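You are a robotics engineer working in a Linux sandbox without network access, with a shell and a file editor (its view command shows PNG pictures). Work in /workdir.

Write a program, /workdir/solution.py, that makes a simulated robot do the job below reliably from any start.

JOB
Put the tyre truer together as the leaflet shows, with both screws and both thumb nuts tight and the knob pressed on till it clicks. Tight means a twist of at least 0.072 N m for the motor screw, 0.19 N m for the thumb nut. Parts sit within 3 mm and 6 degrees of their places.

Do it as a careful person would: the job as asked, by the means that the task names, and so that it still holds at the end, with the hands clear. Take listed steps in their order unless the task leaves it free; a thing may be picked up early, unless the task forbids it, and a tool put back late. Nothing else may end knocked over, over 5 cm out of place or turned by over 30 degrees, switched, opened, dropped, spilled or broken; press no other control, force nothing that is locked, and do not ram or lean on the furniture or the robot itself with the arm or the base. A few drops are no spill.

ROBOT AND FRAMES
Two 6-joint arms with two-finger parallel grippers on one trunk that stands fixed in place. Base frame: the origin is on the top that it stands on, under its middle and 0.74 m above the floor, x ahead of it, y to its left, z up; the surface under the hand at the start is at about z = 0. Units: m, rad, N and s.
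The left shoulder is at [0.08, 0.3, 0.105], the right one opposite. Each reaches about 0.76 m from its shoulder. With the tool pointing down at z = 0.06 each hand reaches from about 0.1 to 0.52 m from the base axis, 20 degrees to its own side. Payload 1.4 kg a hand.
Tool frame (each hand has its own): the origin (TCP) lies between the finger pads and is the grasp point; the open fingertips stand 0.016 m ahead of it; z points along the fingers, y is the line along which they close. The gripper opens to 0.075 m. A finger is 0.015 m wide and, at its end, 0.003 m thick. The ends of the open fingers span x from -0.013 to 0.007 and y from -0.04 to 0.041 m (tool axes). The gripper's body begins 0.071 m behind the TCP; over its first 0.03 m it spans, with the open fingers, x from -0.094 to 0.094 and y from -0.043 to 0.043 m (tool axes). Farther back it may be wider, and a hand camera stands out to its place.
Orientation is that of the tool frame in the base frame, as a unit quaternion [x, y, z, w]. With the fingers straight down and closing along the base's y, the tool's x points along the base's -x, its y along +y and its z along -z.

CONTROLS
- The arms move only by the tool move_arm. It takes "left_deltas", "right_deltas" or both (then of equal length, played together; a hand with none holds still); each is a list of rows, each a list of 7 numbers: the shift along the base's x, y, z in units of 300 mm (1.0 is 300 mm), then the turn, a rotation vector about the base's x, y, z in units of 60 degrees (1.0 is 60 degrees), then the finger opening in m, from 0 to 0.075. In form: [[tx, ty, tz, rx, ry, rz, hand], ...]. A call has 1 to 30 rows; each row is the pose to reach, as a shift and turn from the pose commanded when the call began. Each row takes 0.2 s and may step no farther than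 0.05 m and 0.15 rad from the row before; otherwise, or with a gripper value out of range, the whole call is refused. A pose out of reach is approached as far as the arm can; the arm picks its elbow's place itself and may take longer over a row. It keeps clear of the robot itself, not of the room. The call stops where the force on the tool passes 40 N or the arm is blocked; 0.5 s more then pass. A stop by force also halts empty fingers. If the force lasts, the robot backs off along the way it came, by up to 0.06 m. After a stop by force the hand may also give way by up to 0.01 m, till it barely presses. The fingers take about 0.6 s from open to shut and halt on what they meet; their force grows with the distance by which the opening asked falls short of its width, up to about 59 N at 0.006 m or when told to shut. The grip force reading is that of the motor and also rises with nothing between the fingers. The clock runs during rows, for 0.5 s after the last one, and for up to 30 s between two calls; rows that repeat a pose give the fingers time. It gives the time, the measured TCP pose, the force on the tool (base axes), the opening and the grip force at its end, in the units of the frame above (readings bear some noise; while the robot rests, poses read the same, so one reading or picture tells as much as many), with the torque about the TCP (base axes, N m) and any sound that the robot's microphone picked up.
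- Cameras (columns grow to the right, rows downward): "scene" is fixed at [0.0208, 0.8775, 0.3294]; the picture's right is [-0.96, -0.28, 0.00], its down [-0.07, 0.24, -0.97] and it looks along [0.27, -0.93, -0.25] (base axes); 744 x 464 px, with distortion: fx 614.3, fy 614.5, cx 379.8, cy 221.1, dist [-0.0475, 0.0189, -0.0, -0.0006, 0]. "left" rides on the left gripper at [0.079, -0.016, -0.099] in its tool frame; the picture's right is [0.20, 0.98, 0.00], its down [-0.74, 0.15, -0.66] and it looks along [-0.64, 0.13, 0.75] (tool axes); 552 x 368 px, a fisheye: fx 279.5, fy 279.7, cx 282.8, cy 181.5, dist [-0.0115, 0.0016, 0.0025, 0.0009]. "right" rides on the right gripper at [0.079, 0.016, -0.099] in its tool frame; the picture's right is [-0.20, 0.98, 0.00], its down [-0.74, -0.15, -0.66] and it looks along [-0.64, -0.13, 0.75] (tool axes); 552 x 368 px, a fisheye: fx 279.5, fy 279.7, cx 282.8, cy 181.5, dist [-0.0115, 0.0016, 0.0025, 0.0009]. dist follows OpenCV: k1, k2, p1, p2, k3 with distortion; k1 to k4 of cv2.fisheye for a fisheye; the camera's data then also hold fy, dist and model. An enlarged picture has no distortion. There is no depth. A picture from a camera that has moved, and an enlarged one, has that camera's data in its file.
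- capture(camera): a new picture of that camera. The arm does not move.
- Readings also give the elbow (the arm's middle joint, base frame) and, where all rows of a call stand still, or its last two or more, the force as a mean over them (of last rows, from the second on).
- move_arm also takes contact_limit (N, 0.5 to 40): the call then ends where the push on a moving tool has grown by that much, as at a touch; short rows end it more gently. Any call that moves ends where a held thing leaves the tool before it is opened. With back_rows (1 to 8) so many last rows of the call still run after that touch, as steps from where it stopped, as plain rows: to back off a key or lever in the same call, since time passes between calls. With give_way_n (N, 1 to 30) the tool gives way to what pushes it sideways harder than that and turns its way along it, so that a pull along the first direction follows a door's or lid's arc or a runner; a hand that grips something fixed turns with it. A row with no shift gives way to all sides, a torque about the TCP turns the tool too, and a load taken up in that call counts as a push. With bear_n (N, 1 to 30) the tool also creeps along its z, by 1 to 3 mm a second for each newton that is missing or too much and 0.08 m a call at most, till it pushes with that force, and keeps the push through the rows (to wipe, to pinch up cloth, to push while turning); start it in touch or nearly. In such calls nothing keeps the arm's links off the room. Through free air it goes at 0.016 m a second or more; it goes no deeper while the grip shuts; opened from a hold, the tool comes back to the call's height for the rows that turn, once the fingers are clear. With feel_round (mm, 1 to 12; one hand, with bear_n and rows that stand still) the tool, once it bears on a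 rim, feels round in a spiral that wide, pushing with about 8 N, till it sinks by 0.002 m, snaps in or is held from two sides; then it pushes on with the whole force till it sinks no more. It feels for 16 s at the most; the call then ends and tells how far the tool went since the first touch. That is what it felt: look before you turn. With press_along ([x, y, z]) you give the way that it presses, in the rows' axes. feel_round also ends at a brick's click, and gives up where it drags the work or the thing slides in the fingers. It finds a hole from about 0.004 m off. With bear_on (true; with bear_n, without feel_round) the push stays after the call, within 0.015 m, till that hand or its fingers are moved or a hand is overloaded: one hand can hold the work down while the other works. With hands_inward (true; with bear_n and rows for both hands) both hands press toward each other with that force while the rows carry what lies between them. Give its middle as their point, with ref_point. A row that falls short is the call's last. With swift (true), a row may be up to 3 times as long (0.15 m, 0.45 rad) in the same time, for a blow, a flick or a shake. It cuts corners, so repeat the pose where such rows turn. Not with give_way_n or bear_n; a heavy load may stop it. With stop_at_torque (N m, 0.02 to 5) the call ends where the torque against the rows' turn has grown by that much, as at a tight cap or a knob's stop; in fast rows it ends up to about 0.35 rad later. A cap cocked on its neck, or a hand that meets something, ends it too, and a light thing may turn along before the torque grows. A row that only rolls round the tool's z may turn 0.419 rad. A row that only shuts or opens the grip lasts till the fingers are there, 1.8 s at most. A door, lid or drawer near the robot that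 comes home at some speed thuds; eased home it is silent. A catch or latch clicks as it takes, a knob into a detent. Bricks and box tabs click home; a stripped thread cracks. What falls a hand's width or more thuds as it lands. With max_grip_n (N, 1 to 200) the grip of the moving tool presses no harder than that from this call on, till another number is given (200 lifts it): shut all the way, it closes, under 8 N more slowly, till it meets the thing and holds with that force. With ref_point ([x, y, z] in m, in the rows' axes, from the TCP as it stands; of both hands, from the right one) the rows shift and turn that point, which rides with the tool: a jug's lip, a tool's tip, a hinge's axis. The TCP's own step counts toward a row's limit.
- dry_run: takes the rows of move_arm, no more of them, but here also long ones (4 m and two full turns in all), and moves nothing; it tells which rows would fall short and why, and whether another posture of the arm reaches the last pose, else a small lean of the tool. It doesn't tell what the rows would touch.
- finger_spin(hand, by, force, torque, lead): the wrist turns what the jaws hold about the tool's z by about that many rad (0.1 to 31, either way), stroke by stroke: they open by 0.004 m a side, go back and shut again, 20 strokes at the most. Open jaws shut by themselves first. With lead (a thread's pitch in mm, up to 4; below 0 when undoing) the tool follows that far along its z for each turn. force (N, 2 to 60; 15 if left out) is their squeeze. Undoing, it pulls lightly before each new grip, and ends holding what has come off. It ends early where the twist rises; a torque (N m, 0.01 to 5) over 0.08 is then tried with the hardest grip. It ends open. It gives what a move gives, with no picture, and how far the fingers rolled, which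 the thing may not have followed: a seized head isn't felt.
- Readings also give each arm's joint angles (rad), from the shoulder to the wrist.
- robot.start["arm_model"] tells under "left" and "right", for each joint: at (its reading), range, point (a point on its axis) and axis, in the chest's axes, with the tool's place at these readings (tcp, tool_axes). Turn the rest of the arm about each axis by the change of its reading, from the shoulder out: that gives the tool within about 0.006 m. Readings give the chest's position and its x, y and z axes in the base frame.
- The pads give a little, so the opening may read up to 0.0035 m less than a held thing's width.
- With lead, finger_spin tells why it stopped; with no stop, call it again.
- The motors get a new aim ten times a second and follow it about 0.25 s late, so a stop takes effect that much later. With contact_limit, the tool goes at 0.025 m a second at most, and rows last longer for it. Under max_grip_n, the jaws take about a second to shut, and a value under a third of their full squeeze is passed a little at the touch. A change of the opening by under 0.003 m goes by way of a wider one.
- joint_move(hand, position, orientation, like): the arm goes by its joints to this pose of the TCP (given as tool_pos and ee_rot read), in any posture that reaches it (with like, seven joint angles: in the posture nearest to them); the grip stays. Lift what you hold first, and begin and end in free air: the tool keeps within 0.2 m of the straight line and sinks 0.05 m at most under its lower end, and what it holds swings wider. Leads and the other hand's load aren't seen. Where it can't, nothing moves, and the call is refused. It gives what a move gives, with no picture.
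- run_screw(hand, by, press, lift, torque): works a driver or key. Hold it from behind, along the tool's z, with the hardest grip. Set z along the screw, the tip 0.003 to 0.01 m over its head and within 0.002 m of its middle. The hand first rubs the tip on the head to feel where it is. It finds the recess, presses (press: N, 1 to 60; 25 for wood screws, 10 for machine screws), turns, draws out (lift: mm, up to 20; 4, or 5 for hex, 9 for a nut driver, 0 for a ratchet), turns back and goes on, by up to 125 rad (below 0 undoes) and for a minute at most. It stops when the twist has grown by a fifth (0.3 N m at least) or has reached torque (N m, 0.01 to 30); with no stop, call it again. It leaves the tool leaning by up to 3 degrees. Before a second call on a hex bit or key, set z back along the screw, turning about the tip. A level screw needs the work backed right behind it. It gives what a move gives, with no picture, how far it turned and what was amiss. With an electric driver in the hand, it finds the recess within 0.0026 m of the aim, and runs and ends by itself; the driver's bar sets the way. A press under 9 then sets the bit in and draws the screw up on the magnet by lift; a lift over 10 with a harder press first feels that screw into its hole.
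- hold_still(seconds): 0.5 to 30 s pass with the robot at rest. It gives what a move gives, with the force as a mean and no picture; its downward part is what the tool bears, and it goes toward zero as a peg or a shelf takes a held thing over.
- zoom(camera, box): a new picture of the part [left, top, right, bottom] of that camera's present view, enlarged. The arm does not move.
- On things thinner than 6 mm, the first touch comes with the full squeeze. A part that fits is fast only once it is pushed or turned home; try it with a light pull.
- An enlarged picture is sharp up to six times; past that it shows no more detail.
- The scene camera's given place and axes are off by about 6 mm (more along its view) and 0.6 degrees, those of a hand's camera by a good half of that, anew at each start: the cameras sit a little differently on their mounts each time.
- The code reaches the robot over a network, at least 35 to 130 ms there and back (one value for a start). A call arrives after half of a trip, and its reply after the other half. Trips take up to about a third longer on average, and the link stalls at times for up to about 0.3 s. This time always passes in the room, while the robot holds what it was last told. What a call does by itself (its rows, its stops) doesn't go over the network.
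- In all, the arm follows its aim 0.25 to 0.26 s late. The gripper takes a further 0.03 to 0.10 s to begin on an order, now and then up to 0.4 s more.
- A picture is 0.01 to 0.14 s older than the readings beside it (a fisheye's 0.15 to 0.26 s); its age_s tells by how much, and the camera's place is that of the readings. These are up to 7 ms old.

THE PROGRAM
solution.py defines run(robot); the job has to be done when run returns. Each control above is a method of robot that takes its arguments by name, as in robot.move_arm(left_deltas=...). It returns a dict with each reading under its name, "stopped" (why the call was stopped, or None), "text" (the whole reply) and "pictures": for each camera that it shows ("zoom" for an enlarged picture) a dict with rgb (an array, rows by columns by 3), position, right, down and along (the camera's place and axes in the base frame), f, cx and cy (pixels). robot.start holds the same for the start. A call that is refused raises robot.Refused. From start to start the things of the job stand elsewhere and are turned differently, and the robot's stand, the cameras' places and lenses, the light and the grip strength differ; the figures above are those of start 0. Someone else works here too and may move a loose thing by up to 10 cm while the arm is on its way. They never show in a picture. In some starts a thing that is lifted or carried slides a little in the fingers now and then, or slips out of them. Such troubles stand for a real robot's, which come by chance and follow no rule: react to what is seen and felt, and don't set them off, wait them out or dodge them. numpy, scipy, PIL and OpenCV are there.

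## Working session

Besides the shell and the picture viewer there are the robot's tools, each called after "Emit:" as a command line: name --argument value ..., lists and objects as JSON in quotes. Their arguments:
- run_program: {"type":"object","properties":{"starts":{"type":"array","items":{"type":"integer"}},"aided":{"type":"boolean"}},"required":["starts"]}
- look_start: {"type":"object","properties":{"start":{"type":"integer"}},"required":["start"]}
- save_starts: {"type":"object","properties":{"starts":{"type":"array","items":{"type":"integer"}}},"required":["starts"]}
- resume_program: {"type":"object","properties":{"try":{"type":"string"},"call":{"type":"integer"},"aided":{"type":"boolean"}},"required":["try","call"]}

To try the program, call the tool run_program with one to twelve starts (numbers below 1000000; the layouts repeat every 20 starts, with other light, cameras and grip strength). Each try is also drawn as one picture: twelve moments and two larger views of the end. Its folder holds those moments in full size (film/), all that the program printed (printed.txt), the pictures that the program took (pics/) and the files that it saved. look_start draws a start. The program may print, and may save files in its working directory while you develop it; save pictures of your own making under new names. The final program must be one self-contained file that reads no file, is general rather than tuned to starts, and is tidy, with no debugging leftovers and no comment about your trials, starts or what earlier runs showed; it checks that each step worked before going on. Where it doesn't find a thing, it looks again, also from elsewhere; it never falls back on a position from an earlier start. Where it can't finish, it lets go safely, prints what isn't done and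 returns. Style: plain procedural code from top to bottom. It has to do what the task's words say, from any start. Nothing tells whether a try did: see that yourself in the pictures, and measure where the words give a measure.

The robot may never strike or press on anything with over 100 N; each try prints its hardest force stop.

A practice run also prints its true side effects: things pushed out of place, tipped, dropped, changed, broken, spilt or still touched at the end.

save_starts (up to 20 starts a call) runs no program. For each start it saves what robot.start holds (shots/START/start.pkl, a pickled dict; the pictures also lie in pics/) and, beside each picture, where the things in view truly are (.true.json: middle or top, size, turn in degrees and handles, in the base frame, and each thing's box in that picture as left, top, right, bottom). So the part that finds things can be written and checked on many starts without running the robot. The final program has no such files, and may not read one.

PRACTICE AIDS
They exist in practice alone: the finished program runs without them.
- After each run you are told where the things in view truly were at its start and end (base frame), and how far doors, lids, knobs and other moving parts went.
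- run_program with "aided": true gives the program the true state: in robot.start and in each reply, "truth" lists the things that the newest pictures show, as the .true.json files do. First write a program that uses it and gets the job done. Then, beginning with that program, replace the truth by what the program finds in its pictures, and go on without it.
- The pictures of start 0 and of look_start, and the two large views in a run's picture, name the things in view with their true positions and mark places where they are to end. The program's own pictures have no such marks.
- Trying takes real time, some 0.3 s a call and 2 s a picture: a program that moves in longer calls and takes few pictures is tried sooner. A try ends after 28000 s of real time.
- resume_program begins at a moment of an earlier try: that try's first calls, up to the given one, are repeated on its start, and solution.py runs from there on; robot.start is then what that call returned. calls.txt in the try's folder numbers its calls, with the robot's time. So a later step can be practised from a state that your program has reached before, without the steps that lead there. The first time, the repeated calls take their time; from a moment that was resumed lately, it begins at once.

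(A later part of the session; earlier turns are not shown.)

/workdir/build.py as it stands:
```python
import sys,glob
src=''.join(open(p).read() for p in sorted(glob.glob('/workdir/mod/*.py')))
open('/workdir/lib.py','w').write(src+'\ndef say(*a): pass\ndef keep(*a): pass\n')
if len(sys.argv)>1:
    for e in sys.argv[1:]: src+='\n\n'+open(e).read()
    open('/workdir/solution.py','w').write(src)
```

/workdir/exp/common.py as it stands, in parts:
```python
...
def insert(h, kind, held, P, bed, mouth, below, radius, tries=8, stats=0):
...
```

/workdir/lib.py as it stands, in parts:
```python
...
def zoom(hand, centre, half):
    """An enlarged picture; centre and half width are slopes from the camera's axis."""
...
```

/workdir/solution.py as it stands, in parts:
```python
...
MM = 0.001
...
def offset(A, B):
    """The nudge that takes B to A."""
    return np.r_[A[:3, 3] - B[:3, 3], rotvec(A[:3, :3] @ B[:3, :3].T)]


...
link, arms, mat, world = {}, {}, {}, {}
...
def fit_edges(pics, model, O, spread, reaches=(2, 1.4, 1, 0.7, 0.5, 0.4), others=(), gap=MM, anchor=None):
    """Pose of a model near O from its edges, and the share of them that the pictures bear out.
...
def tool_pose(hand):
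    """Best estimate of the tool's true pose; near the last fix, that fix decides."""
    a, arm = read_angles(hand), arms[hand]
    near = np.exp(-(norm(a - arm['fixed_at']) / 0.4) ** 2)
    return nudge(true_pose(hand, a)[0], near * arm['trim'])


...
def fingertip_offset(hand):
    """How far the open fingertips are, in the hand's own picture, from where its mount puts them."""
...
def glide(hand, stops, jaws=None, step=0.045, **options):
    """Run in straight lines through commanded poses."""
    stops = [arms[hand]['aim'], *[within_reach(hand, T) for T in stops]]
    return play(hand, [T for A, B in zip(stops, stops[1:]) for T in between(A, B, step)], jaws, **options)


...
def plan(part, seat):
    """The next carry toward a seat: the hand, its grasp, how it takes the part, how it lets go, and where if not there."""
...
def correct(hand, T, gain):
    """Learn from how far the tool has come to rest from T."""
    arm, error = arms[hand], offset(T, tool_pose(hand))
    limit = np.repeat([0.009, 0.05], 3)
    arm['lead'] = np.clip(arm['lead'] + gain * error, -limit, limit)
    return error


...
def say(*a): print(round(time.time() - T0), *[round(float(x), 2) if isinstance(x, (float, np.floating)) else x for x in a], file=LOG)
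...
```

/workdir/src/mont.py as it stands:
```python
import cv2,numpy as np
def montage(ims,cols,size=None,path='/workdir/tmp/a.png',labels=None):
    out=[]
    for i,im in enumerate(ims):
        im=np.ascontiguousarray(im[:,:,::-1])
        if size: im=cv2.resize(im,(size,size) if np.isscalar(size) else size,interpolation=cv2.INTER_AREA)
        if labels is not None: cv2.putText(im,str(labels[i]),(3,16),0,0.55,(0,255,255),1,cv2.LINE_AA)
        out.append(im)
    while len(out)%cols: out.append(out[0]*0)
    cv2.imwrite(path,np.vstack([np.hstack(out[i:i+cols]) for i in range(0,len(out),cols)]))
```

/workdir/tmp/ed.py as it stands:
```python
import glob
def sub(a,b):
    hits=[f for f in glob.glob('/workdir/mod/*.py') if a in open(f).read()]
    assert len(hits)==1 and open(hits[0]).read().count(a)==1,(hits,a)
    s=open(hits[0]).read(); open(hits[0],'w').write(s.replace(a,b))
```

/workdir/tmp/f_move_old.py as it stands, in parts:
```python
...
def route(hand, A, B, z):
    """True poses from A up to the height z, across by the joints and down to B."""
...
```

```bash
cd /workdir; ls runs/040_start77 runs/040_start77/film | head -50; ls tmp | tr '\n' ' '; grep -h -B3 "GAP" runs/03[3-9]*/log.txt runs/040*/log.txt | grep -E "GAP" | cut -c1-100 | head -40
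```

```text
runs/040_start77:
calls.txt
film
film.png
log.txt
pics
pics.pkl
printed.txt
solution.py
step1.pkl
step2.pkl
step3.pkl
step4.pkl
step5.pkl
step6.pkl
step7.pkl
step8.pkl
step9.pkl
survey.pkl

runs/040_start77/film:
00_0s.png
01_57s.png
02_99s.png
03_159s.png
04_266s.png
05_369s.png
06_582s.png
07_767s.png
08_958s.png
09_1189s.png
10_1399s.png
11_1655s.png
a.png b.png bed1.py bed2.py brief.sh cover.py det.py dims.py ed.py f_move_old.py fing.py fit1.py fit2.py fit3.py kin0.py l1.txt last.sh lie.py ly.py m0.png o1 o2 p1.txt p2.txt pl.py plot.py rest1.py seat.py seat2.py seat3.py show.py slid.py slid2.py snug.py strokes.py survey.py sv.py t.py tries.py v.txt vis1.py walls.py 431 GAP 0.0 [407.44 238.64 142.16]
436 GAP 0.0 [411.   335.48 139.42]
192 GAP 0.0 [381.9  134.88  97.46]
330 GAP 0.0 [266.83  68.82 144.64]
242 GAP 0.0 [345.97 196.26 103.69]
268 GAP 0.0 [412.09 243.81 143.48]
291 GAP 0.0 [459.72 121.59  84.93]
322 GAP 0.0 [321.14 338.95  91.  ]
355 GAP 0.0 [420.47 -36.87 143.13]
382 GAP 0.0 [348.27  81.18 122.35]
409 GAP 0.0 [312.06 -83.15  77.24]
433 GAP 0.0 [400.53  21.98 117.78]
456 GAP 0.0 [ 271.78 -136.63  105.01]
240 GAP 0.0 [263.85 -31.57 108.52]
279 GAP 0.0 [190.75 -79.06  88.1 ]
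309 GAP 0.0 [261.98 247.46 113.56]
345 GAP 0.0 [ 382.77 -133.86   84.76]
383 GAP 0.0 [ 434.8  -287.7   139.98]
425 GAP 0.0 [258.69 -16.24  96.64]
450 GAP 0.0 [ 343.48 -151.62  107.18]
474 GAP 0.0 [ 246.74 -321.58  108.85]
326 GAP 0.0 [316.87 214.75  78.58]
322 GAP 0.0 [266.03   9.74  78.98]
813 GAP 0.0 [262.96 -22.42  78.36]
326 GAP 0.0 [469.41 176.3   77.68]
630 GAP 0.0 [ 265.25 -325.9    78.16]
229 GAP 0.0 [294.67 232.37 106.7 ]
255 GAP 0.0 [437.19 172.86 154.06]
279 GAP 0.0 [422.02 -48.09  60.21]
310 GAP 0.0 [267.06 -72.22  97.2 ]
337 GAP 0.0 [410.06 -77.   142.44]
369 GAP 0.0 [ 333.2  -151.79  161.28]
395 GAP 0.0 [276.04  44.43  94.94]
420 GAP 0.0 [ 420.33 -417.63   76.32]
458 GAP 0.0 [ 215.05 -120.1   131.1 ]
239 GAP 0.0 [219.26 142.65  81.05]
266 GAP 0.0 [271.37 154.29 104.44]
303 GAP 0.0 [419.48 -40.28  85.89]
341 GAP 0.0 [442.1  -54.51  83.44]
373 GAP 0.0 [ 470.76 -249.33  111.6 ]
```

View /workdir/runs/040_start77/film.png

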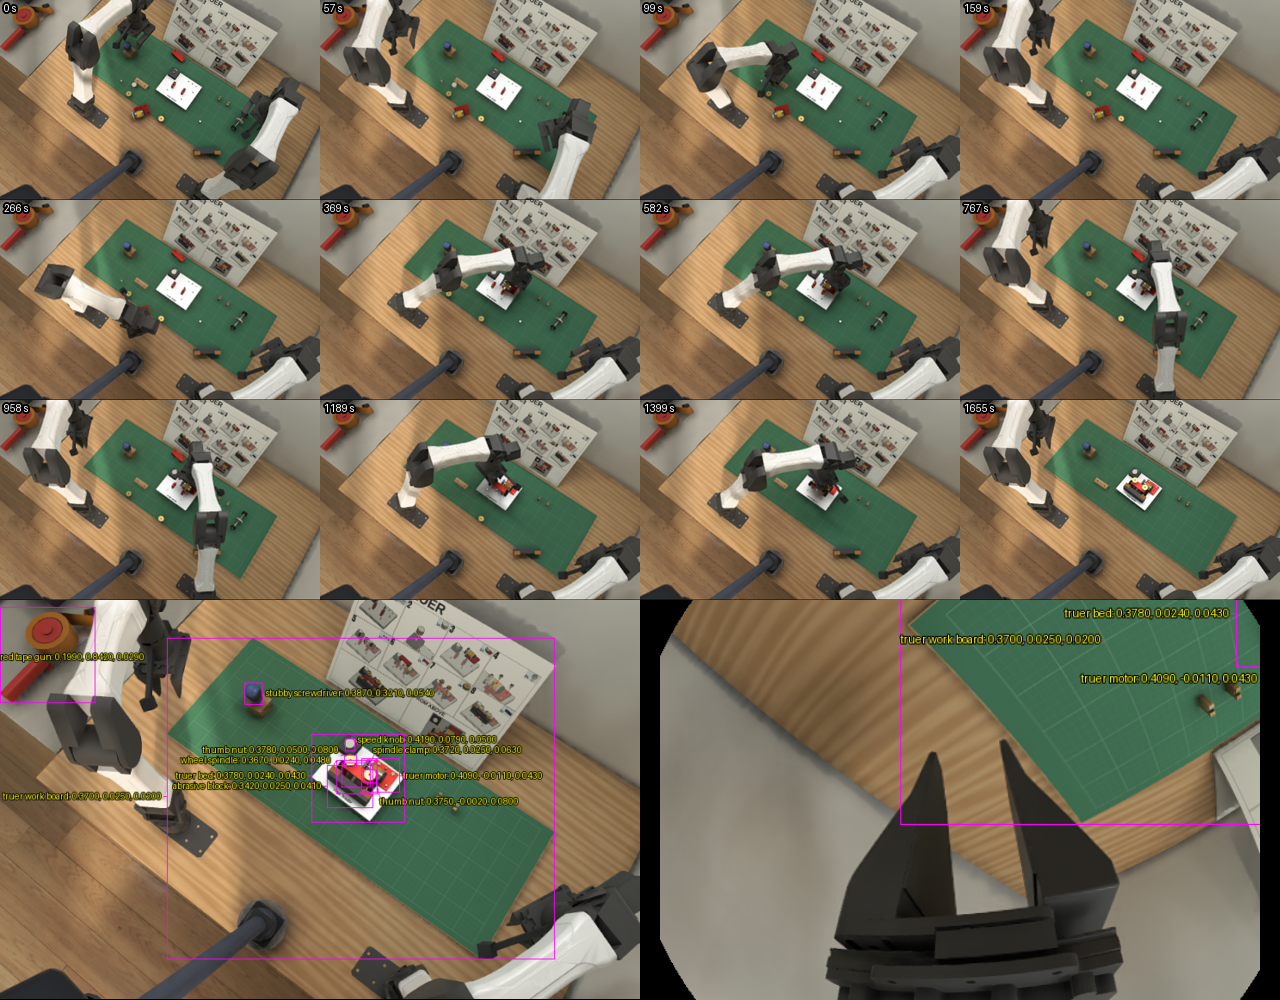

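```bash
cd /workdir; ls runs/00[1-4]*/ | head -40; ls runs/00[1-4]*/pics | head -30; cat tmp/show.py; grep -n "CHECKPOINT" runs/040_start77/log.txt; grep -n "CHECKPOINT" runs/040_start54/log.txt
```

```text
runs/002_start1/:
pics

runs/003_start6/:
calls.txt
film
film.png
pics
printed.txt
solution.py

runs/004_start6/:
calls.txt
film
film.png
pics
printed.txt
solution.py
runs/002_start1/pics:
000_left.json
000_left.png
000_right.json
000_right.png
000_scene.json
000_scene.png

runs/003_start6/pics:
000_left.json
000_left.png
000_right.json
000_right.png
000_scene.json
000_scene.png
001_zoom.json
001_zoom.png
002_zoom.json
002_zoom.png
003_zoom.json
003_zoom.png
004_zoom.json
004_zoom.png
005_zoom.json
005_zoom.png
006_zoom.json
006_zoom.png
007_zoom.json
007_zoom.png
008_zoom.json
import sys;sys.path.insert(0,'/workdir');sys.path.insert(0,'/workdir/src')
from lib import *
from mont import montage
import pickle,glob
np.set_printoptions(precision=2, suppress=True, linewidth=200)
def pics_of(run):
    d=sorted(glob.glob(f'/workdir/runs/{run}*/pics.pkl'))[-1] if run!='-' else sorted(glob.glob('/workdir/runs/*/pics.pkl'))[-1]
    L=[];f=open(d,'rb')
    while True:
        try:L.append(pickle.load(f))
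        except Exception:break
    return d,L
def opened(p):
    p=dict(p,rgb=cv2.imdecode(p['png'],1));arms.setdefault(p['hand'],{})['mount']=p['mount'];world.update(pickle.loads(p['world']));mat.setdefault('errors',np.zeros(47));return p
def drawn(p,fits=None,bed=True):
    p=opened(p);im=p['rgb'].copy();fits=list(p['fits'] if fits is None else fits)
    B=[(assembly(),world['bed'])] if world.get('bed') is not None else []
    for j,(m,O) in enumerate(fits+B[:bed]):
        P,_=seen_edges(p,m,O,B if j<len(fits) else fits,0.0008 if j<len(fits) else 0.002)
        for u in project(p,apply(inv(p['T'])@O,P)):cv2.circle(im,(int(round(u[0]*4)),int(round(u[1]*4))),4,(0,255,255) if j<len(fits) else (255,0,255),-1,cv2.LINE_AA,2)
    return im
if __name__=='__main__':
    d,L=pics_of(sys.argv[1]);I=list(range(len(L)))
    if len(sys.argv)>2:I=list(eval(sys.argv[2]))
    print(d,len(L));n=len(I);cols=2 if n<5 else 3 if n<7 else 4 if n<13 else 5 if n<21 else 6
    montage([drawn(L[i]) for i in I],cols,size=min(552,1500//cols),labels=[f"{i%len(L)} {L[i]['tag']}" for i in I])
44:153 CHECKPOINT survey call 59 t 86.8 pic 22 cpu 15.45
73:231 CHECKPOINT step1 call 96 t 125.9 pic 31 cpu 17.89
169:512 CHECKPOINT step2 call 235 t 337.2 pic 72 cpu 38.97
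323:1112 CHECKPOINT step3 call 445 t 694.0 pic 97 cpu 50.79
415:1585 CHECKPOINT step4 call 575 t 967.7 pic 120 cpu 58.75
443:1655 CHECKPOINT step5 call 616 t 1013.6 pic 129 cpu 61.52
471:1719 CHECKPOINT step6 call 655 t 1060.3 pic 138 cpu 64.3
564:2077 CHECKPOINT step7 call 775 t 1323.5 pic 160 cpu 72.64
672:2458 CHECKPOINT step8 call 907 t 1601.2 pic 186 cpu 83.47
699:2520 CHECKPOINT step9 call 944 t 1647.6 pic 194 cpu 87.02
44:155 CHECKPOINT survey call 59 t 83.9 pic 22 cpu 15.3
70:227 CHECKPOINT step1 call 94 t 122.4 pic 30 cpu 17.68
96:295 CHECKPOINT step2 call 131 t 161.9 pic 38 cpu 19.95
219:743 CHECKPOINT step3 call 281 t 451.9 pic 61 cpu 28.02
308:1153 CHECKPOINT step4 call 405 t 721.5 pic 83 cpu 36.79
338:1244 CHECKPOINT step5 call 445 t 771.0 pic 92 cpu 40.05
365:1330 CHECKPOINT step6 call 484 t 817.2 pic 101 cpu 43.29
457:1704 CHECKPOINT step7 call 598 t 1061.2 pic 122 cpu 51.1
549:2048 CHECKPOINT step8 call 711 t 1308.2 pic 143 cpu 59.7
590:2172 CHECKPOINT step9 call 774 t 1387.1 pic 156 cpu 65.02
```

```bash
cd /workdir/tmp; python show.py 040_start77 '[96,119,159,185,193]'; cp a.png b.png; python - <<'E'
import sys;sys.path.insert(0,'/workdir/src')
import cv2,glob
from mont import montage
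fs=sorted(glob.glob('/workdir/runs/003_start6/pics/*zoom.png'));print(len(fs))
montage([cv2.imread(f)[...,::-1] for f in fs[:6]],3,size=500,labels=[f[-12:] for f in fs[:6]])
E
```

```text
/workdir/runs/040_start77/pics.pkl 194
11
```

View /workdir/tmp/b.png

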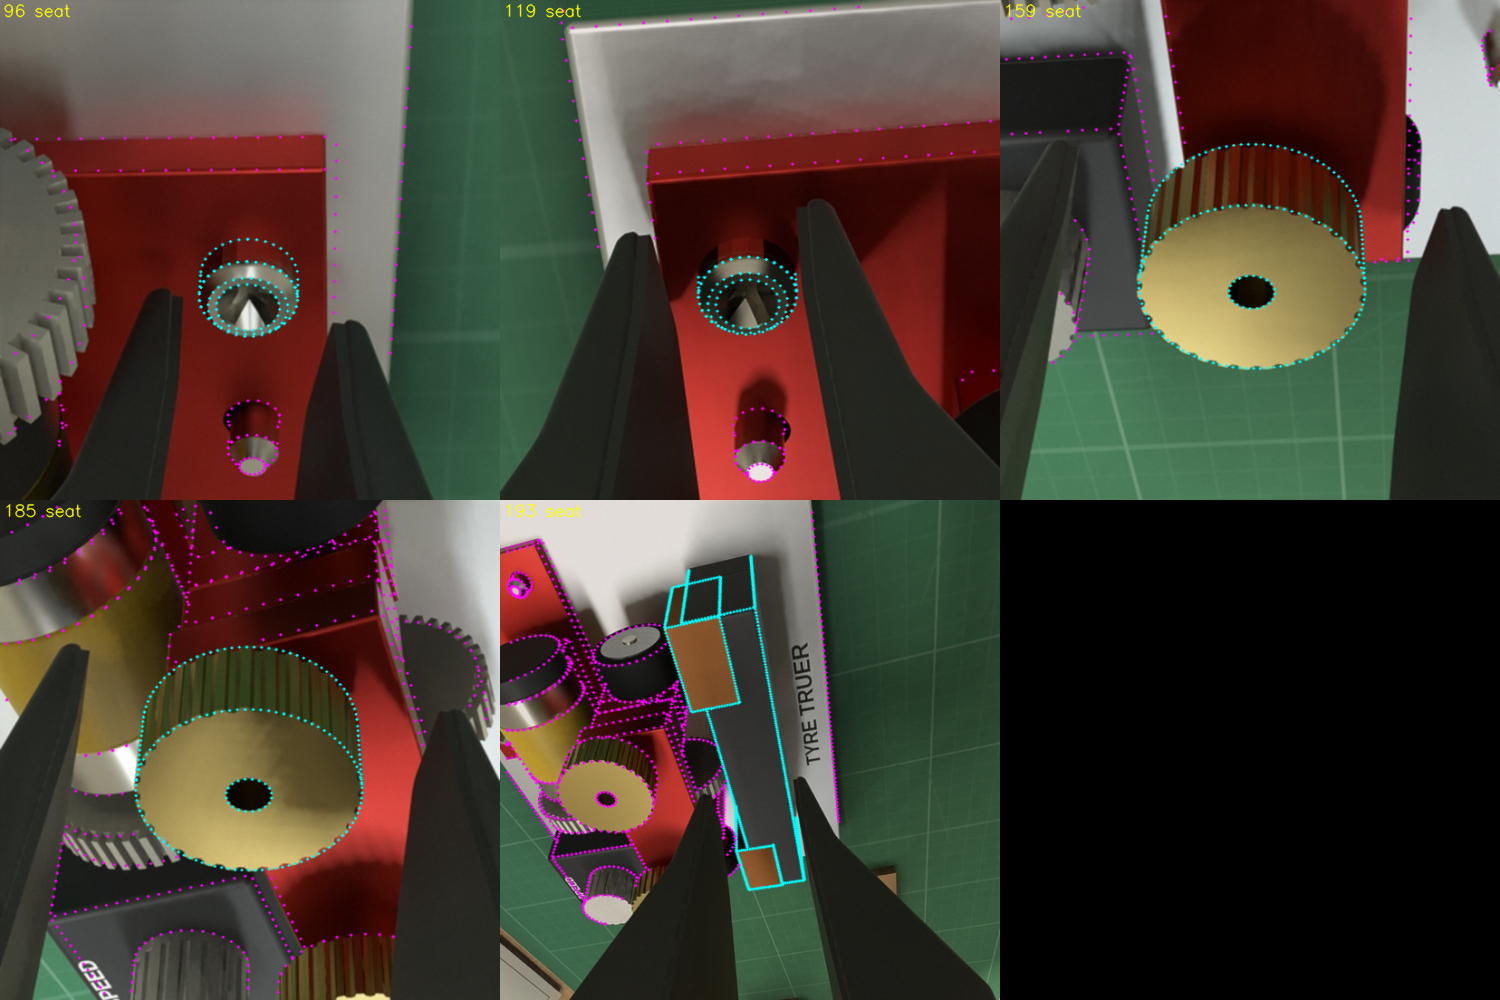

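View /workdir/tmp/a.png

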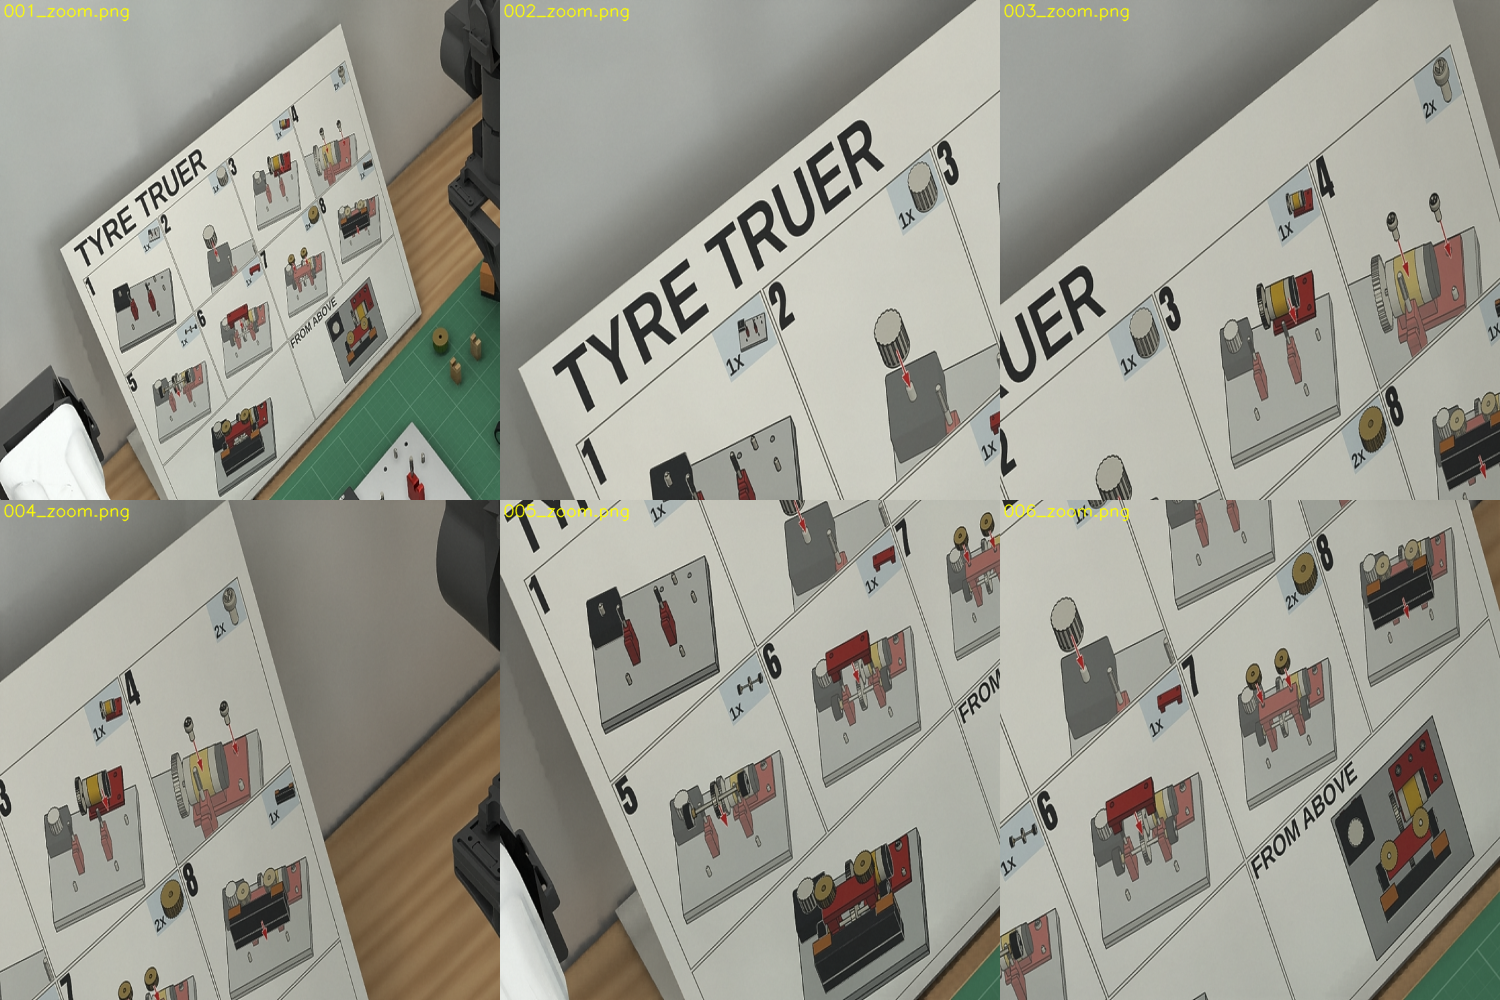

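```bash
cd /workdir/tmp; python - <<'E'
from ed import sub
sub("stage = route = plan(part, world['bed'] @ at)","stage = plan(part, world['bed'] @ at)")
sub("say('PLAN', kind, hand, i, round(route[2][0], 1), round(route[3][0], 1), 'stage'","say('PLAN', kind, hand, i, 'stage'")
sub("""    error = correct(hand, T, 0.85 * arrived)
    say('    line up', error * 1e3)  # dev
""","""    say('    line up', offset(T, tool_pose(hand)) * 1e3)  # dev
    correct(hand, T, 0.85 * arrived)
""")
sub("""        done, first = glide(hand, first), []
""","""        glide(hand, first)
        first = []
""")
sub("""    O, share = fit_edges([pic], model, O, [0.005] * 3 + [0] * 3, (0.8, 0.6, 0.4, 0.3), gap=0.5 * MM)
    return O[:3, 3], share
""","""    O, _ = fit_edges([pic], model, O, [0.005] * 3 + [0] * 3, (0.8, 0.6, 0.4, 0.3), gap=0.5 * MM)
    return O[:3, 3]
""")
sub("tips.append(fingertip_offset(hand)[0])","tips.append(fingertip_offset(hand))")
sub("""            DBG.append((kind, score, share))  # dev
    return best
DBG = []  # dev
""","""    return best
""")
E
cd ..; cat > final.py <<'E'
import glob
src=''.join(open(p).read() for p in sorted(glob.glob('/workdir/mod/*.py')))
lines=[l for l in src.split('\n') if not l.rstrip().endswith('# dev')]
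open('/workdir/solution.py','w').write('\n'.join(lines).rstrip('\n')+'\n')
E
python final.py; python -m pyflakes solution.py 2>&1 | head; grep -nE "say\(|keep\(|checkpoint|DBG" solution.py; wc solution.py; awk 'length>130' solution.py | wc -l; awk 'length>120' solution.py | wc -l
for r in 033 036 039 040; do for f in runs/${r}_*/log.txt; do grep -H -A1 "GAP" $f | grep -E "GAP|TROUBLE" | tr '\n' ' ' | cut -c1-200 | grep . ; done; done
```

```text
python3.13: No module named pyflakes
 1888 12113 86414 solution.py
9
40
runs/033_start20/log.txt:431 GAP 0.0 [407.44 238.64 142.16] runs/033_start20/log.txt-431 TROUBLE the motor slipped out of the fingers 
runs/033_start30/log.txt:436 GAP 0.0 [411.   335.48 139.42] runs/033_start30/log.txt-436 TROUBLE the motor slipped out of the fingers 
runs/036_start34/log.txt:192 GAP 0.0 [381.9  134.88  97.46] runs/036_start34/log.txt-192 TROUBLE the knob slipped in the fingers 
runs/039_start40/log.txt:751 GAP 0.0 [265.92 434.72 157.33] runs/039_start40/log.txt-751 TROUBLE the motor slipped in the fingers runs/039_start40/log.txt:3751 GAP 0.0 [ 280.65 -106.12   93.67] runs/0
runs/039_start42/log.txt:1985 GAP 0.0 [ 236.54 -276.3    90.43] runs/039_start42/log.txt-1985 TROUBLE the clamp slipped in the fingers 
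runs/039_start51/log.txt:2640 GAP 0.0 [ 389.97 -322.49  118.55] runs/039_start51/log.txt-2640 TROUBLE the nut slipped in the fingers 
runs/040_start77/log.txt:266 GAP 0.0 [173.91  91.34 135.38] runs/040_start77/log.txt-266 TROUBLE the motor slipped in the fingers 
```

```bash
cd /workdir; python build.py exp/dev.py; python -c "import ast;ast.parse(open('solution.py').read())"
```

```text
(no output)
```

Emit:
run_program --starts '[61,62,68,69,70,71,72,73,83,80,97,84]'

```text
start 61: the program ran to its end; ended at 1440 s after 791 calls; force stops 0; side effects: none; picture: runs/041_start61/film.png
truly, at the start (base frame, m): truer motor middle [0.424, 0.092, 0.027], turned -116.0 degrees; wheel spindle middle [0.434, -0.346, 0.021], turned 173.0 degrees; spindle clamp middle [0.434, -0.229, 0.016], turned -99.0 degrees; abrasive block middle [0.218, -0.372, 0.025], turned -63.0 degrees; motor screw middle [0.26, 0.244, 0.014], turned 44.0 degrees; thumb nut middle [0.206, -0.012, 0.013], turned 77.0 degrees; thumb nut middle [0.343, -0.348, 0.013], turned 126.0 degrees; speed knob middle [0.167, -0.086, 0.014], turned -151.0 degrees; stubby screwdriver middle [0.339, 0.221, 0.054], turned 76.0 degrees; truer bed middle [0.328, -0.075, 0.043], turned -90.0 degrees; truer work board middle [0.32, -0.075, 0.02], turned -90.0 degrees; truer leaflet middle [0.592, -0.075, 0.133], turned -90.0 degrees
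truly, at the end (base frame, m): truer motor middle [0.361, -0.109, 0.043], turned -89.0 degrees; wheel spindle middle [0.318, -0.076, 0.048], turned 91.0 degrees; spindle clamp middle [0.322, -0.076, 0.063], turned -90.0 degrees; abrasive block middle [0.293, -0.076, 0.041], turned -90.0 degrees; motor screw middle [0.38, -0.093, 0.023], turned -51.0 degrees; motor screw middle [0.381, -0.133, 0.023], turned 180.0 degrees; thumb nut middle [0.327, -0.05, 0.08], turned -13.0 degrees; thumb nut middle [0.327, -0.102, 0.08], turned 19.0 degrees; speed knob middle [0.367, -0.018, 0.05], turned 150.0 degrees; stubby screwdriver middle [0.337, 0.221, 0.054], turned 23.0 degrees; truer bed middle [0.328, -0.076, 0.043], turned -90.0 degrees; truer work board middle [0.32, -0.075, 0.02], turned -90.0 degrees; red tape gun middle [0.149, 0.742, 0.029], turned 2.0 degrees

start 62: the program ran to its end; ended at 1719 s after 970 calls; force stops 0; side effects: none; picture: runs/041_start62/film.png
truly, at the start (base frame, m): truer motor middle [0.459, 0.155, 0.027], turned 45.0 degrees; wheel spindle middle [0.488, -0.146, 0.021], turned -88.0 degrees; spindle clamp middle [0.229, -0.284, 0.016], turned 153.0 degrees; abrasive block middle [0.188, -0.138, 0.024], turned -152.0 degrees; motor screw middle [0.511, 0.081, 0.014], turned 45.0 degrees; thumb nut middle [0.256, 0.077, 0.013], turned -94.0 degrees; thumb nut middle [0.425, -0.424, 0.013], turned 68.0 degrees; speed knob middle [0.283, 0.258, 0.014], turned -144.0 degrees; stubby screwdriver middle [0.389, 0.271, 0.054], turned 76.0 degrees; truer bed middle [0.378, -0.025, 0.043], turned -90.0 degrees; truer work board middle [0.37, -0.025, 0.02], turned -90.0 degrees; truer leaflet middle [0.645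, 0.002, 0.133], turned -90.0 degrees
truly, at the end (base frame, m): truer motor middle [0.407, -0.058, 0.043], turned -91.0 degrees; wheel spindle middle [0.364, -0.024, 0.048], turned -92.0 degrees; spindle clamp middle [0.369, -0.024, 0.063], turned -92.0 degrees; abrasive block middle [0.339, -0.022, 0.041], turned -92.0 degrees; motor screw middle [0.426, -0.044, 0.023], turned -11.0 degrees; motor screw middle [0.425, -0.084, 0.023], turned 14.0 degrees; thumb nut middle [0.375, 0.002, 0.08], turned 87.0 degrees; thumb nut middle [0.373, -0.05, 0.08], turned -44.0 degrees; speed knob middle [0.416, 0.032, 0.05], turned 4.0 degrees; stubby screwdriver middle [0.387, 0.272, 0.054], turned 22.0 degrees; red tape gun middle [0.199, 0.792, 0.029], turned 2.0 degrees; truer bed middle [0.375, -0.024, 0.043], turned -92.0 degrees; truer work board middle [0.37, -0.025, 0.02], turned -90.0 degrees

start 68: the program ran to its end; ended at 1621 s after 944 calls; force stops 0; side effects: none; picture: runs/041_start68/film.png
truly, at the start (base frame, m): truer motor middle [0.223, 0.22, 0.027], turned 156.0 degrees; wheel spindle middle [0.477, -0.19, 0.021], turned -152.0 degrees; spindle clamp middle [0.37, -0.215, 0.016], turned 60.0 degrees; abrasive block middle [0.463, -0.326, 0.025], turned 2.0 degrees; motor screw middle [0.319, 0.348, 0.014], turned 174.0 degrees; motor screw middle [0.255, 0.137, 0.014], turned -104.0 degrees; thumb nut middle [0.197, -0.175, 0.009], turned 122.0 degrees; thumb nut middle [0.219, 0.048, 0.013], turned -61.0 degrees; speed knob middle [0.255, 0.34, 0.014], turned -112.0 degrees; stubby screwdriver middle [0.389, 0.321, 0.054], turned 76.0 degrees; truer bed middle [0.378, 0.025, 0.043], turned -90.0 degrees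; truer work board middle [0.37, 0.025, 0.02], turned -90.0 degrees; truer leaflet middle [0.642, 0.025, 0.133], turned -90.0 degrees
truly, at the end (base frame, m): truer motor middle [0.408, -0.011, 0.043], turned -92.0 degrees; wheel spindle middle [0.366, 0.024, 0.048], turned 87.0 degrees; spindle clamp middle [0.371, 0.024, 0.063], turned -92.0 degrees; abrasive block middle [0.341, 0.026, 0.041], turned -92.0 degrees; motor screw middle [0.427, -0.036, 0.023], turned -38.0 degrees; motor screw middle [0.428, 0.004, 0.023], turned 174.0 degrees; thumb nut middle [0.375, -0.002, 0.08], turned 28.0 degrees; thumb nut middle [0.377, 0.05, 0.08], turned -92.0 degrees; speed knob middle [0.418, 0.079, 0.05], turned -54.0 degrees; stubby screwdriver middle [0.388, 0.321, 0.054], turned 22.0 degrees; truer work board middle [0.37, 0.025, 0.02], turned -90.0 degrees; truer bed middle [0.377, 0.024, 0.043], turned -92.0 degrees; red tape gun middle [0.199, 0.842, 0.029], turned 2.0 degrees

start 69: the program ran to its end; ended at 1571 s after 832 calls; force stops 0; side effects: none; picture: runs/041_start69/film.png
truly, at the start (base frame, m): truer motor middle [0.416, 0.141, 0.027], turned 16.0 degrees; wheel spindle middle [0.17, -0.156, 0.021], turned 57.0 degrees; spindle clamp middle [0.359, -0.443, 0.016], turned 22.0 degrees; abrasive block middle [0.376, -0.363, 0.025], turned 168.0 degrees; motor screw middle [0.425, -0.067, 0.014], turned -137.0 degrees; motor screw middle [0.227, -0.024, 0.014], turned -71.0 degrees; thumb nut middle [0.192, -0.02, 0.013], turned -106.0 degrees; thumb nut middle [0.18, -0.329, 0.013], turned -86.0 degrees; speed knob middle [0.2, 0.148, 0.014], turned -17.0 degrees; stubby screwdriver middle [0.339, 0.221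, 0.054], turned 76.0 degrees; truer bed middle [0.328, -0.075, 0.043], turned -90.0 degrees; truer work board middle [0.32, -0.075, 0.02], turned -90.0 degrees; truer leaflet middle [0.592, -0.075, 0.133], turned -90.0 degrees
truly, at the end (base frame, m): truer motor middle [0.361, -0.109, 0.043], turned -88.0 degrees; wheel spindle middle [0.317, -0.076, 0.048], turned 91.0 degrees; spindle clamp middle [0.322, -0.076, 0.063], turned -89.0 degrees; abrasive block middle [0.292, -0.076, 0.041], turned -89.0 degrees; motor screw middle [0.38, -0.093, 0.023], turned -142.0 degrees; motor screw middle [0.381, -0.133, 0.023], turned 145.0 degrees; thumb nut middle [0.327, -0.05, 0.08], turned 156.0 degrees; thumb nut middle [0.327, -0.102, 0.08], turned 112.0 degrees; speed knob middle [0.366, -0.019, 0.05], turned -37.0 degrees; stubby screwdriver middle [0.337, 0.221, 0.054], turned 22.0 degrees; truer bed middle [0.328, -0.076, 0.043], turned -89.0 degrees; truer work board middle [0.32, -0.075, 0.02], turned -90.0 degrees; red tape gun middle [0.149, 0.742, 0.029], turned 2.0 degrees

start 70: the program ran to its end; ended at 1567 s after 875 calls; force stops 0; side effects: none; picture: runs/041_start70/film.png
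truly, at the start (base frame, m): truer motor middle [0.421, 0.266, 0.027], turned 174.0 degrees; wheel spindle middle [0.138, -0.076, 0.016], turned 25.0 degrees; spindle clamp middle [0.274, -0.36, 0.016], turned 123.0 degrees; abrasive block middle [0.425, -0.261, 0.025], turned -147.0 degrees; motor screw middle [0.473, -0.062, 0.014], turned -179.0 degrees; motor screw middle [0.327, 0.224, 0.014], turned -11.0 degrees; thumb nut middle [0.236, -0.223, 0.013], turned -114.0 degrees; thumb nut middle [0.202, -0.157, 0.013], turned 103.0 degrees; speed knob middle [0.349, 0.178, 0.014], turned -90.0 degrees; stubby screwdriver middle [0.339, 0.321, 0.054], turned 76.0 degrees; truer bed middle [0.328, 0.025, 0.043], turned -90.0 degrees; truer work board middle [0.32, 0.025, 0.02], turned -90.0 degrees; truer leaflet middle [0.592, 0.025, 0.133], turned -90.0 degrees
truly, at the end (base frame, m): truer motor middle [0.361, -0.007, 0.043], turned -89.0 degrees; wheel spindle middle [0.318, 0.026, 0.048], turned -90.0 degrees; spindle clamp middle [0.322, 0.026, 0.063], turned -90.0 degrees; abrasive block middle [0.292, 0.026, 0.041], turned -90.0 degrees; motor screw middle [0.38, -0.032, 0.023], turned 157.0 degrees; motor screw middle [0.38, 0.008, 0.023], turned -32.0 degrees; thumb nut middle [0.327, 0.0, 0.08], turned -83.0 degrees; thumb nut middle [0.327, 0.052, 0.08], turned 104.0 degrees; speed knob middle [0.367, 0.083, 0.05], turned -30.0 degrees; stubby screwdriver middle [0.337, 0.322, 0.054], turned 23.0 degrees; truer work board middle [0.32, 0.025, 0.02], turned -90.0 degrees; truer bed middle [0.328, 0.026, 0.043], turned -90.0 degrees

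start 71: the program ran to its end; ended at 1440 s after 830 calls; force stops 0; side effects: none; picture: runs/041_start71/film.png
truly, at the start (base frame, m): truer motor middle [0.402, 0.222, 0.027], turned -4.0 degrees; wheel spindle middle [0.383, -0.226, 0.021], turned -46.0 degrees; spindle clamp middle [0.285, -0.253, 0.016], turned -63.0 degrees; abrasive block middle [0.506, -0.254, 0.025], turned -76.0 degrees; motor screw middle [0.386, 0.269, 0.014], turned -155.0 degrees; motor screw middle [0.268, 0.004, 0.014], turned 133.0 degrees; thumb nut middle [0.395, -0.334, 0.013], turned 95.0 degrees; thumb nut middle [0.262, 0.071, 0.013], turned 165.0 degrees; speed knob middle [0.244, 0.151, 0.014], turned 46.0 degrees; stubby screwdriver middle [0.389, 0.371, 0.054], turned 76.0 degrees; truer bed middle [0.378, 0.075, 0.043], turned -90.0 degrees; truer work board middle [0.37, 0.075, 0.02], turned -90.0 degrees; truer leaflet middle [0.647, 0.06, 0.133], turned -89.0 degrees
truly, at the end (base frame, m): truer motor middle [0.41, 0.041, 0.043], turned -89.0 degrees; wheel spindle middle [0.367, 0.074, 0.048], turned -90.0 degrees; spindle clamp middle [0.371, 0.074, 0.063], turned -90.0 degrees; abrasive block middle [0.342, 0.075, 0.041], turned -90.0 degrees; motor screw middle [0.429, 0.016, 0.023], turned -114.0 degrees; motor screw middle [0.43, 0.056, 0.023], turned 74.0 degrees; thumb nut middle [0.377, 0.049, 0.08], turned 108.0 degrees; thumb nut middle [0.377, 0.101, 0.08], turned -14.0 degrees; speed knob middle [0.417, 0.131, 0.05], turned -44.0 degrees; stubby screwdriver middle [0.387, 0.371, 0.054], turned 23.0 degrees; truer work board middle [0.37, 0.075, 0.02], turned -90.0 degrees; truer bed middle [0.378, 0.075, 0.043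], turned -90.0 degrees

start 72: the program ran to its end; ended at 1386 s after 745 calls; force stops 0; side effects: none; picture: runs/041_start72/film.png
truly, at the start (base frame, m): truer motor middle [0.222, 0.071, 0.027], turned -136.0 degrees; wheel spindle middle [0.485, -0.228, 0.021], turned 104.0 degrees; spindle clamp middle [0.211, -0.165, 0.013], turned -170.0 degrees; abrasive block middle [0.396, -0.403, 0.025], turned -173.0 degrees; motor screw middle [0.318, 0.256, 0.014], turned -86.0 degrees; motor screw middle [0.474, 0.174, 0.014], turned 98.0 degrees; thumb nut middle [0.228, -0.263, 0.013], turned 111.0 degrees; thumb nut middle [0.26, -0.065, 0.013], turned -118.0 degrees; speed knob middle [0.322, 0.185, 0.014], turned 127.0 degrees; stubby screwdriver middle [0.389, 0.271, 0.054], turned 76.0 degrees; truer bed middle [0.378, -0.025, 0.043], turned -90.0 degrees; truer work board middle [0.37, -0.025, 0.02], turned -90.0 degrees; truer leaflet middle [0.642, -0.025, 0.133], turned -90.0 degrees
truly, at the end (base frame, m): truer motor middle [0.411, -0.06, 0.043], turned -91.0 degrees; wheel spindle middle [0.368, -0.025, 0.048], turned 88.0 degrees; spindle clamp middle [0.372, -0.025, 0.063], turned -92.0 degrees; abrasive block middle [0.343, -0.024, 0.041], turned -92.0 degrees; motor screw middle [0.429, -0.085, 0.023], turned 86.0 degrees; motor screw middle [0.43, -0.045, 0.023], turned -112.0 degrees; thumb nut middle [0.379, 0.001, 0.08], turned 94.0 degrees; thumb nut middle [0.377, -0.051, 0.08], turned 1.0 degrees; speed knob middle [0.42, 0.031, 0.05], turned -70.0 degrees; stubby screwdriver middle [0.387, 0.271, 0.054], turned 23.0 degrees; red tape gun middle [0.199, 0.792, 0.029], turned 2.0 degrees; truer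 bed middle [0.379, -0.025, 0.043], turned -92.0 degrees; truer work board middle [0.37, -0.025, 0.02], turned -90.0 degrees

start 73: the program ran to its end; ended at 1558 s after 847 calls; force stops 0; side effects: none; picture: runs/041_start73/film.png
truly, at the start (base frame, m): truer motor middle [0.217, 0.25, 0.027], turned 30.0 degrees; wheel spindle middle [0.25, -0.383, 0.021], turned -92.0 degrees; spindle clamp middle [0.259, -0.245, 0.016], turned -90.0 degrees; abrasive block middle [0.324, -0.492, 0.025], turned -129.0 degrees; motor screw middle [0.198, 0.076, 0.014], turned 177.0 degrees; motor screw middle [0.464, 0.111, 0.014], turned -5.0 degrees; thumb nut middle [0.347, -0.405, 0.013], turned 49.0 degrees; thumb nut middle [0.146, 0.028, 0.009], turned -41.0 degrees; speed knob middle [0.165, -0.148, 0.014], turned 84.0 degrees; stubby screwdriver middle [0.339, 0.221, 0.054], turned 76.0 degrees; truer bed middle [0.328, -0.075, 0.043], turned -90.0 degrees; truer work board middle [0.32, -0.075, 0.02], turned -90.0 degrees; truer leaflet middle [0.595, -0.101, 0.133], turned -91.0 degrees
truly, at the end (base frame, m): truer motor middle [0.359, -0.109, 0.043], turned -90.0 degrees; wheel spindle middle [0.316, -0.076, 0.048], turned -91.0 degrees; spindle clamp middle [0.32, -0.076, 0.063], turned -91.0 degrees; abrasive block middle [0.291, -0.075, 0.041], turned -91.0 degrees; motor screw middle [0.378, -0.134, 0.023], turned -94.0 degrees; motor screw middle [0.379, -0.094, 0.023], turned -68.0 degrees; thumb nut middle [0.326, -0.049, 0.08], turned 139.0 degrees; thumb nut middle [0.325, -0.101, 0.08], turned 125.0 degrees; speed knob middle [0.367, -0.019, 0.05], turned 143.0 degrees; stubby screwdriver middle [0.337,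 0.221, 0.054], turned 22.0 degrees; truer bed middle [0.327, -0.075, 0.043], turned -91.0 degrees; truer work board middle [0.32, -0.075, 0.02], turned -90.0 degrees; red tape gun middle [0.149, 0.742, 0.029], turned 2.0 degrees

start 83: the program ran to its end; ended at 1757 s after 963 calls; force stops 0; side effects: none; picture: runs/041_start83/film.png
truly, at the start (base frame, m): truer motor middle [0.284, 0.218, 0.027], turned -28.0 degrees; wheel spindle middle [0.483, -0.254, 0.021], turned 49.0 degrees; spindle clamp middle [0.27, -0.246, 0.016], turned -33.0 degrees; abrasive block middle [0.459, -0.383, 0.025], turned 68.0 degrees; motor screw middle [0.375, 0.114, 0.014], turned 92.0 degrees; motor screw middle [0.52, 0.145, 0.014], turned 63.0 degrees; thumb nut middle [0.234, -0.137, 0.013], turned 95.0 degrees; thumb nut middle [0.504, -0.014, 0.013], turned 73.0 degrees; speed knob middle [0.221, 0.142, 0.014], turned 84.0 degrees; stubby screwdriver middle [0.388, 0.271, 0.054], turned 64.0 degrees; truer bed middle [0.378, -0.025, 0.043], turned -90.0 degrees; truer work board middle [0.37, -0.025, 0.02], turned -90.0 degrees; truer leaflet middle [0.642, -0.025, 0.133], turned -90.0 degrees
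truly, at the end (base frame, m): truer motor middle [0.412, -0.059, 0.043], turned -89.0 degrees; wheel spindle middle [0.368, -0.026, 0.048], turned 90.0 degrees; spindle clamp middle [0.373, -0.026, 0.063], turned -90.0 degrees; abrasive block middle [0.343, -0.026, 0.041], turned -90.0 degrees; motor screw middle [0.431, -0.043, 0.023], turned 150.0 degrees; motor screw middle [0.431, -0.083, 0.023], turned -166.0 degrees; thumb nut middle [0.378, -0.051, 0.08], turned 64.0 degrees; thumb nut middle [0.378, 0.001, 0.08], turned 55.0 degrees; speed knob middle [0.417, 0.032, 0.05], turned -67.0 degrees; stubby screwdriver middle [0.387, 0.271, 0.054], turned 25.0 degrees; red tape gun middle [0.199, 0.792, 0.029], turned 2.0 degrees; truer bed middle [0.379, -0.025, 0.043], turned -90.0 degrees; truer work board middle [0.37, -0.025, 0.02], turned -90.0 degrees

start 80: the program ran to its end; ended at 1511 s after 825 calls; force stops 0; side effects: none; picture: runs/041_start80/film.png
truly, at the start (base frame, m): truer motor middle [0.389, 0.254, 0.027], turned 161.0 degrees; wheel spindle middle [0.475, -0.292, 0.021], turned -177.0 degrees; spindle clamp middle [0.195, 0.158, 0.013], turned 172.0 degrees; abrasive block middle [0.274, -0.212, 0.025], turned -9.0 degrees; motor screw middle [0.464, 0.151, 0.014], turned 57.0 degrees; motor screw middle [0.291, 0.353, 0.014], turned 135.0 degrees; thumb nut middle [0.357, -0.308, 0.013], turned -19.0 degrees; thumb nut middle [0.458, -0.184, 0.013], turned -9.0 degrees; speed knob middle [0.255, 0.203, 0.014], turned -146.0 degrees; stubby screwdriver middle [0.389, 0.371, 0.054], turned 76.0 degrees; truer bed middle [0.378, 0.075, 0.043], turned -90.0 degrees; truer work board middle [0.37,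 0.075, 0.02], turned -90.0 degrees; truer leaflet middle [0.645, 0.058, 0.133], turned -91.0 degrees
truly, at the end (base frame, m): truer motor middle [0.411, 0.042, 0.043], turned -91.0 degrees; wheel spindle middle [0.368, 0.076, 0.048], turned 89.0 degrees; spindle clamp middle [0.372, 0.076, 0.063], turned -91.0 degrees; abrasive block middle [0.343, 0.076, 0.041], turned -91.0 degrees; motor screw middle [0.43, 0.057, 0.023], turned -55.0 degrees; motor screw middle [0.43, 0.017, 0.023], turned 111.0 degrees; thumb nut middle [0.378, 0.102, 0.08], turned -25.0 degrees; thumb nut middle [0.377, 0.05, 0.08], turned -12.0 degrees; speed knob middle [0.419, 0.132, 0.05], turned 77.0 degrees; stubby screwdriver middle [0.388, 0.371, 0.054], turned 23.0 degrees; truer work board middle [0.37, 0.075, 0.02], turned -90.0 degrees; truer bed middle [0.379, 0.076, 0.043], turned -91.0 degrees

start 97: the program ran to its end; ended at 1887 s after 1193 calls; force stops 0; side effects: none; picture: runs/041_start97/film.png
truly, at the start (base frame, m): truer motor middle [0.192, 0.099, 0.026], turned -36.0 degrees; wheel spindle middle [0.409, -0.274, 0.021], turned 173.0 degrees; spindle clamp middle [0.51, 0.12, 0.016], turned -100.0 degrees; abrasive block middle [0.215, -0.227, 0.025], turned 127.0 degrees; motor screw middle [0.308, -0.135, 0.014], turned -49.0 degrees; motor screw middle [0.255, 0.259, 0.014], turned 0.0 degrees; thumb nut middle [0.226, 0.193, 0.013], turned -143.0 degrees; thumb nut middle [0.219, 0.009, 0.013], turned 88.0 degrees; speed knob middle [0.274, 0.199, 0.014], turned 90.0 degrees; stubby screwdriver middle [0.389, 0.321, 0.054], turned 76.0 degrees; truer bed middle [0.378, 0.025, 0.043], turned -90.0 degrees; truer work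 board middle [0.37, 0.025, 0.02], turned -90.0 degrees; truer leaflet middle [0.642, 0.025, 0.133], turned -90.0 degrees
truly, at the end (base frame, m): truer motor middle [0.398, -0.029, 0.043], turned -100.0 degrees; wheel spindle middle [0.361, 0.011, 0.048], turned -100.0 degrees; spindle clamp middle [0.365, 0.01, 0.063], turned -100.0 degrees; abrasive block middle [0.336, 0.015, 0.041], turned -100.0 degrees; motor screw middle [0.413, -0.057, 0.023], turned -165.0 degrees; motor screw middle [0.42, -0.017, 0.023], turned -114.0 degrees; thumb nut middle [0.375, 0.035, 0.08], turned 148.0 degrees; thumb nut middle [0.366, -0.016, 0.08], turned -119.0 degrees; speed knob middle [0.42, 0.059, 0.05], turned 140.0 degrees; stubby screwdriver middle [0.387, 0.322, 0.054], turned 21.0 degrees; truer work board middle [0.37, 0.025, 0.02], turned -90.0 degrees; red tape gun middle [0.199, 0.842, 0.029], turned 2.0 degrees; truer bed middle [0.372, 0.009, 0.043], turned -100.0 degrees

start 84: the program ran to its end; ended at 1424 s after 767 calls; force stops 0; side effects: none; picture: runs/041_start84/film.png
truly, at the start (base frame, m): truer motor middle [0.449, 0.046, 0.027], turned -132.0 degrees; wheel spindle middle [0.433, -0.27, 0.021], turned -117.0 degrees; spindle clamp middle [0.233, -0.396, 0.016], turned -137.0 degrees; abrasive block middle [0.462, -0.471, 0.025], turned 71.0 degrees; motor screw middle [0.247, 0.058, 0.014], turned 121.0 degrees; motor screw middle [0.345, 0.048, 0.014], turned 99.0 degrees; thumb nut middle [0.375, -0.004, 0.013], turned -27.0 degrees; thumb nut middle [0.354, -0.262, 0.013], turned 125.0 degrees; speed knob middle [0.377, 0.044, 0.014], turned 76.0 degrees; stubby screwdriver middle [0.389, 0.171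, 0.054], turned 76.0 degrees; truer bed middle [0.378, -0.125, 0.043], turned -90.0 degrees; truer work board middle [0.37, -0.125, 0.02], turned -90.0 degrees; truer leaflet middle [0.642, -0.125, 0.133], turned -90.0 degrees; red tape gun middle [0.199, 0.692, 0.029], turned 2.0 degrees
truly, at the end (base frame, m): truer motor middle [0.41, -0.159, 0.043], turned -88.0 degrees; wheel spindle middle [0.367, -0.126, 0.048], turned -90.0 degrees; spindle clamp middle [0.371, -0.126, 0.063], turned -90.0 degrees; abrasive block middle [0.342, -0.126, 0.041], turned -90.0 degrees; motor screw middle [0.429, -0.144, 0.023], turned 75.0 degrees; motor screw middle [0.429, -0.184, 0.023], turned -165.0 degrees; thumb nut middle [0.376, -0.152, 0.08], turned 109.0 degrees; thumb nut middle [0.376, -0.1, 0.08], turned 21.0 degrees; speed knob middle [0.416, -0.069, 0.05], turned 61.0 degrees; stubby screwdriver middle [0.387, 0.171, 0.054], turned 22.0 degrees; truer bed middle [0.377, -0.126, 0.043], turned -90.0 degrees; truer work board middle [0.37, -0.125, 0.02], turned -90.0 degrees; red tape gun middle [0.199, 0.692, 0.029], turned 2.0 degrees
```

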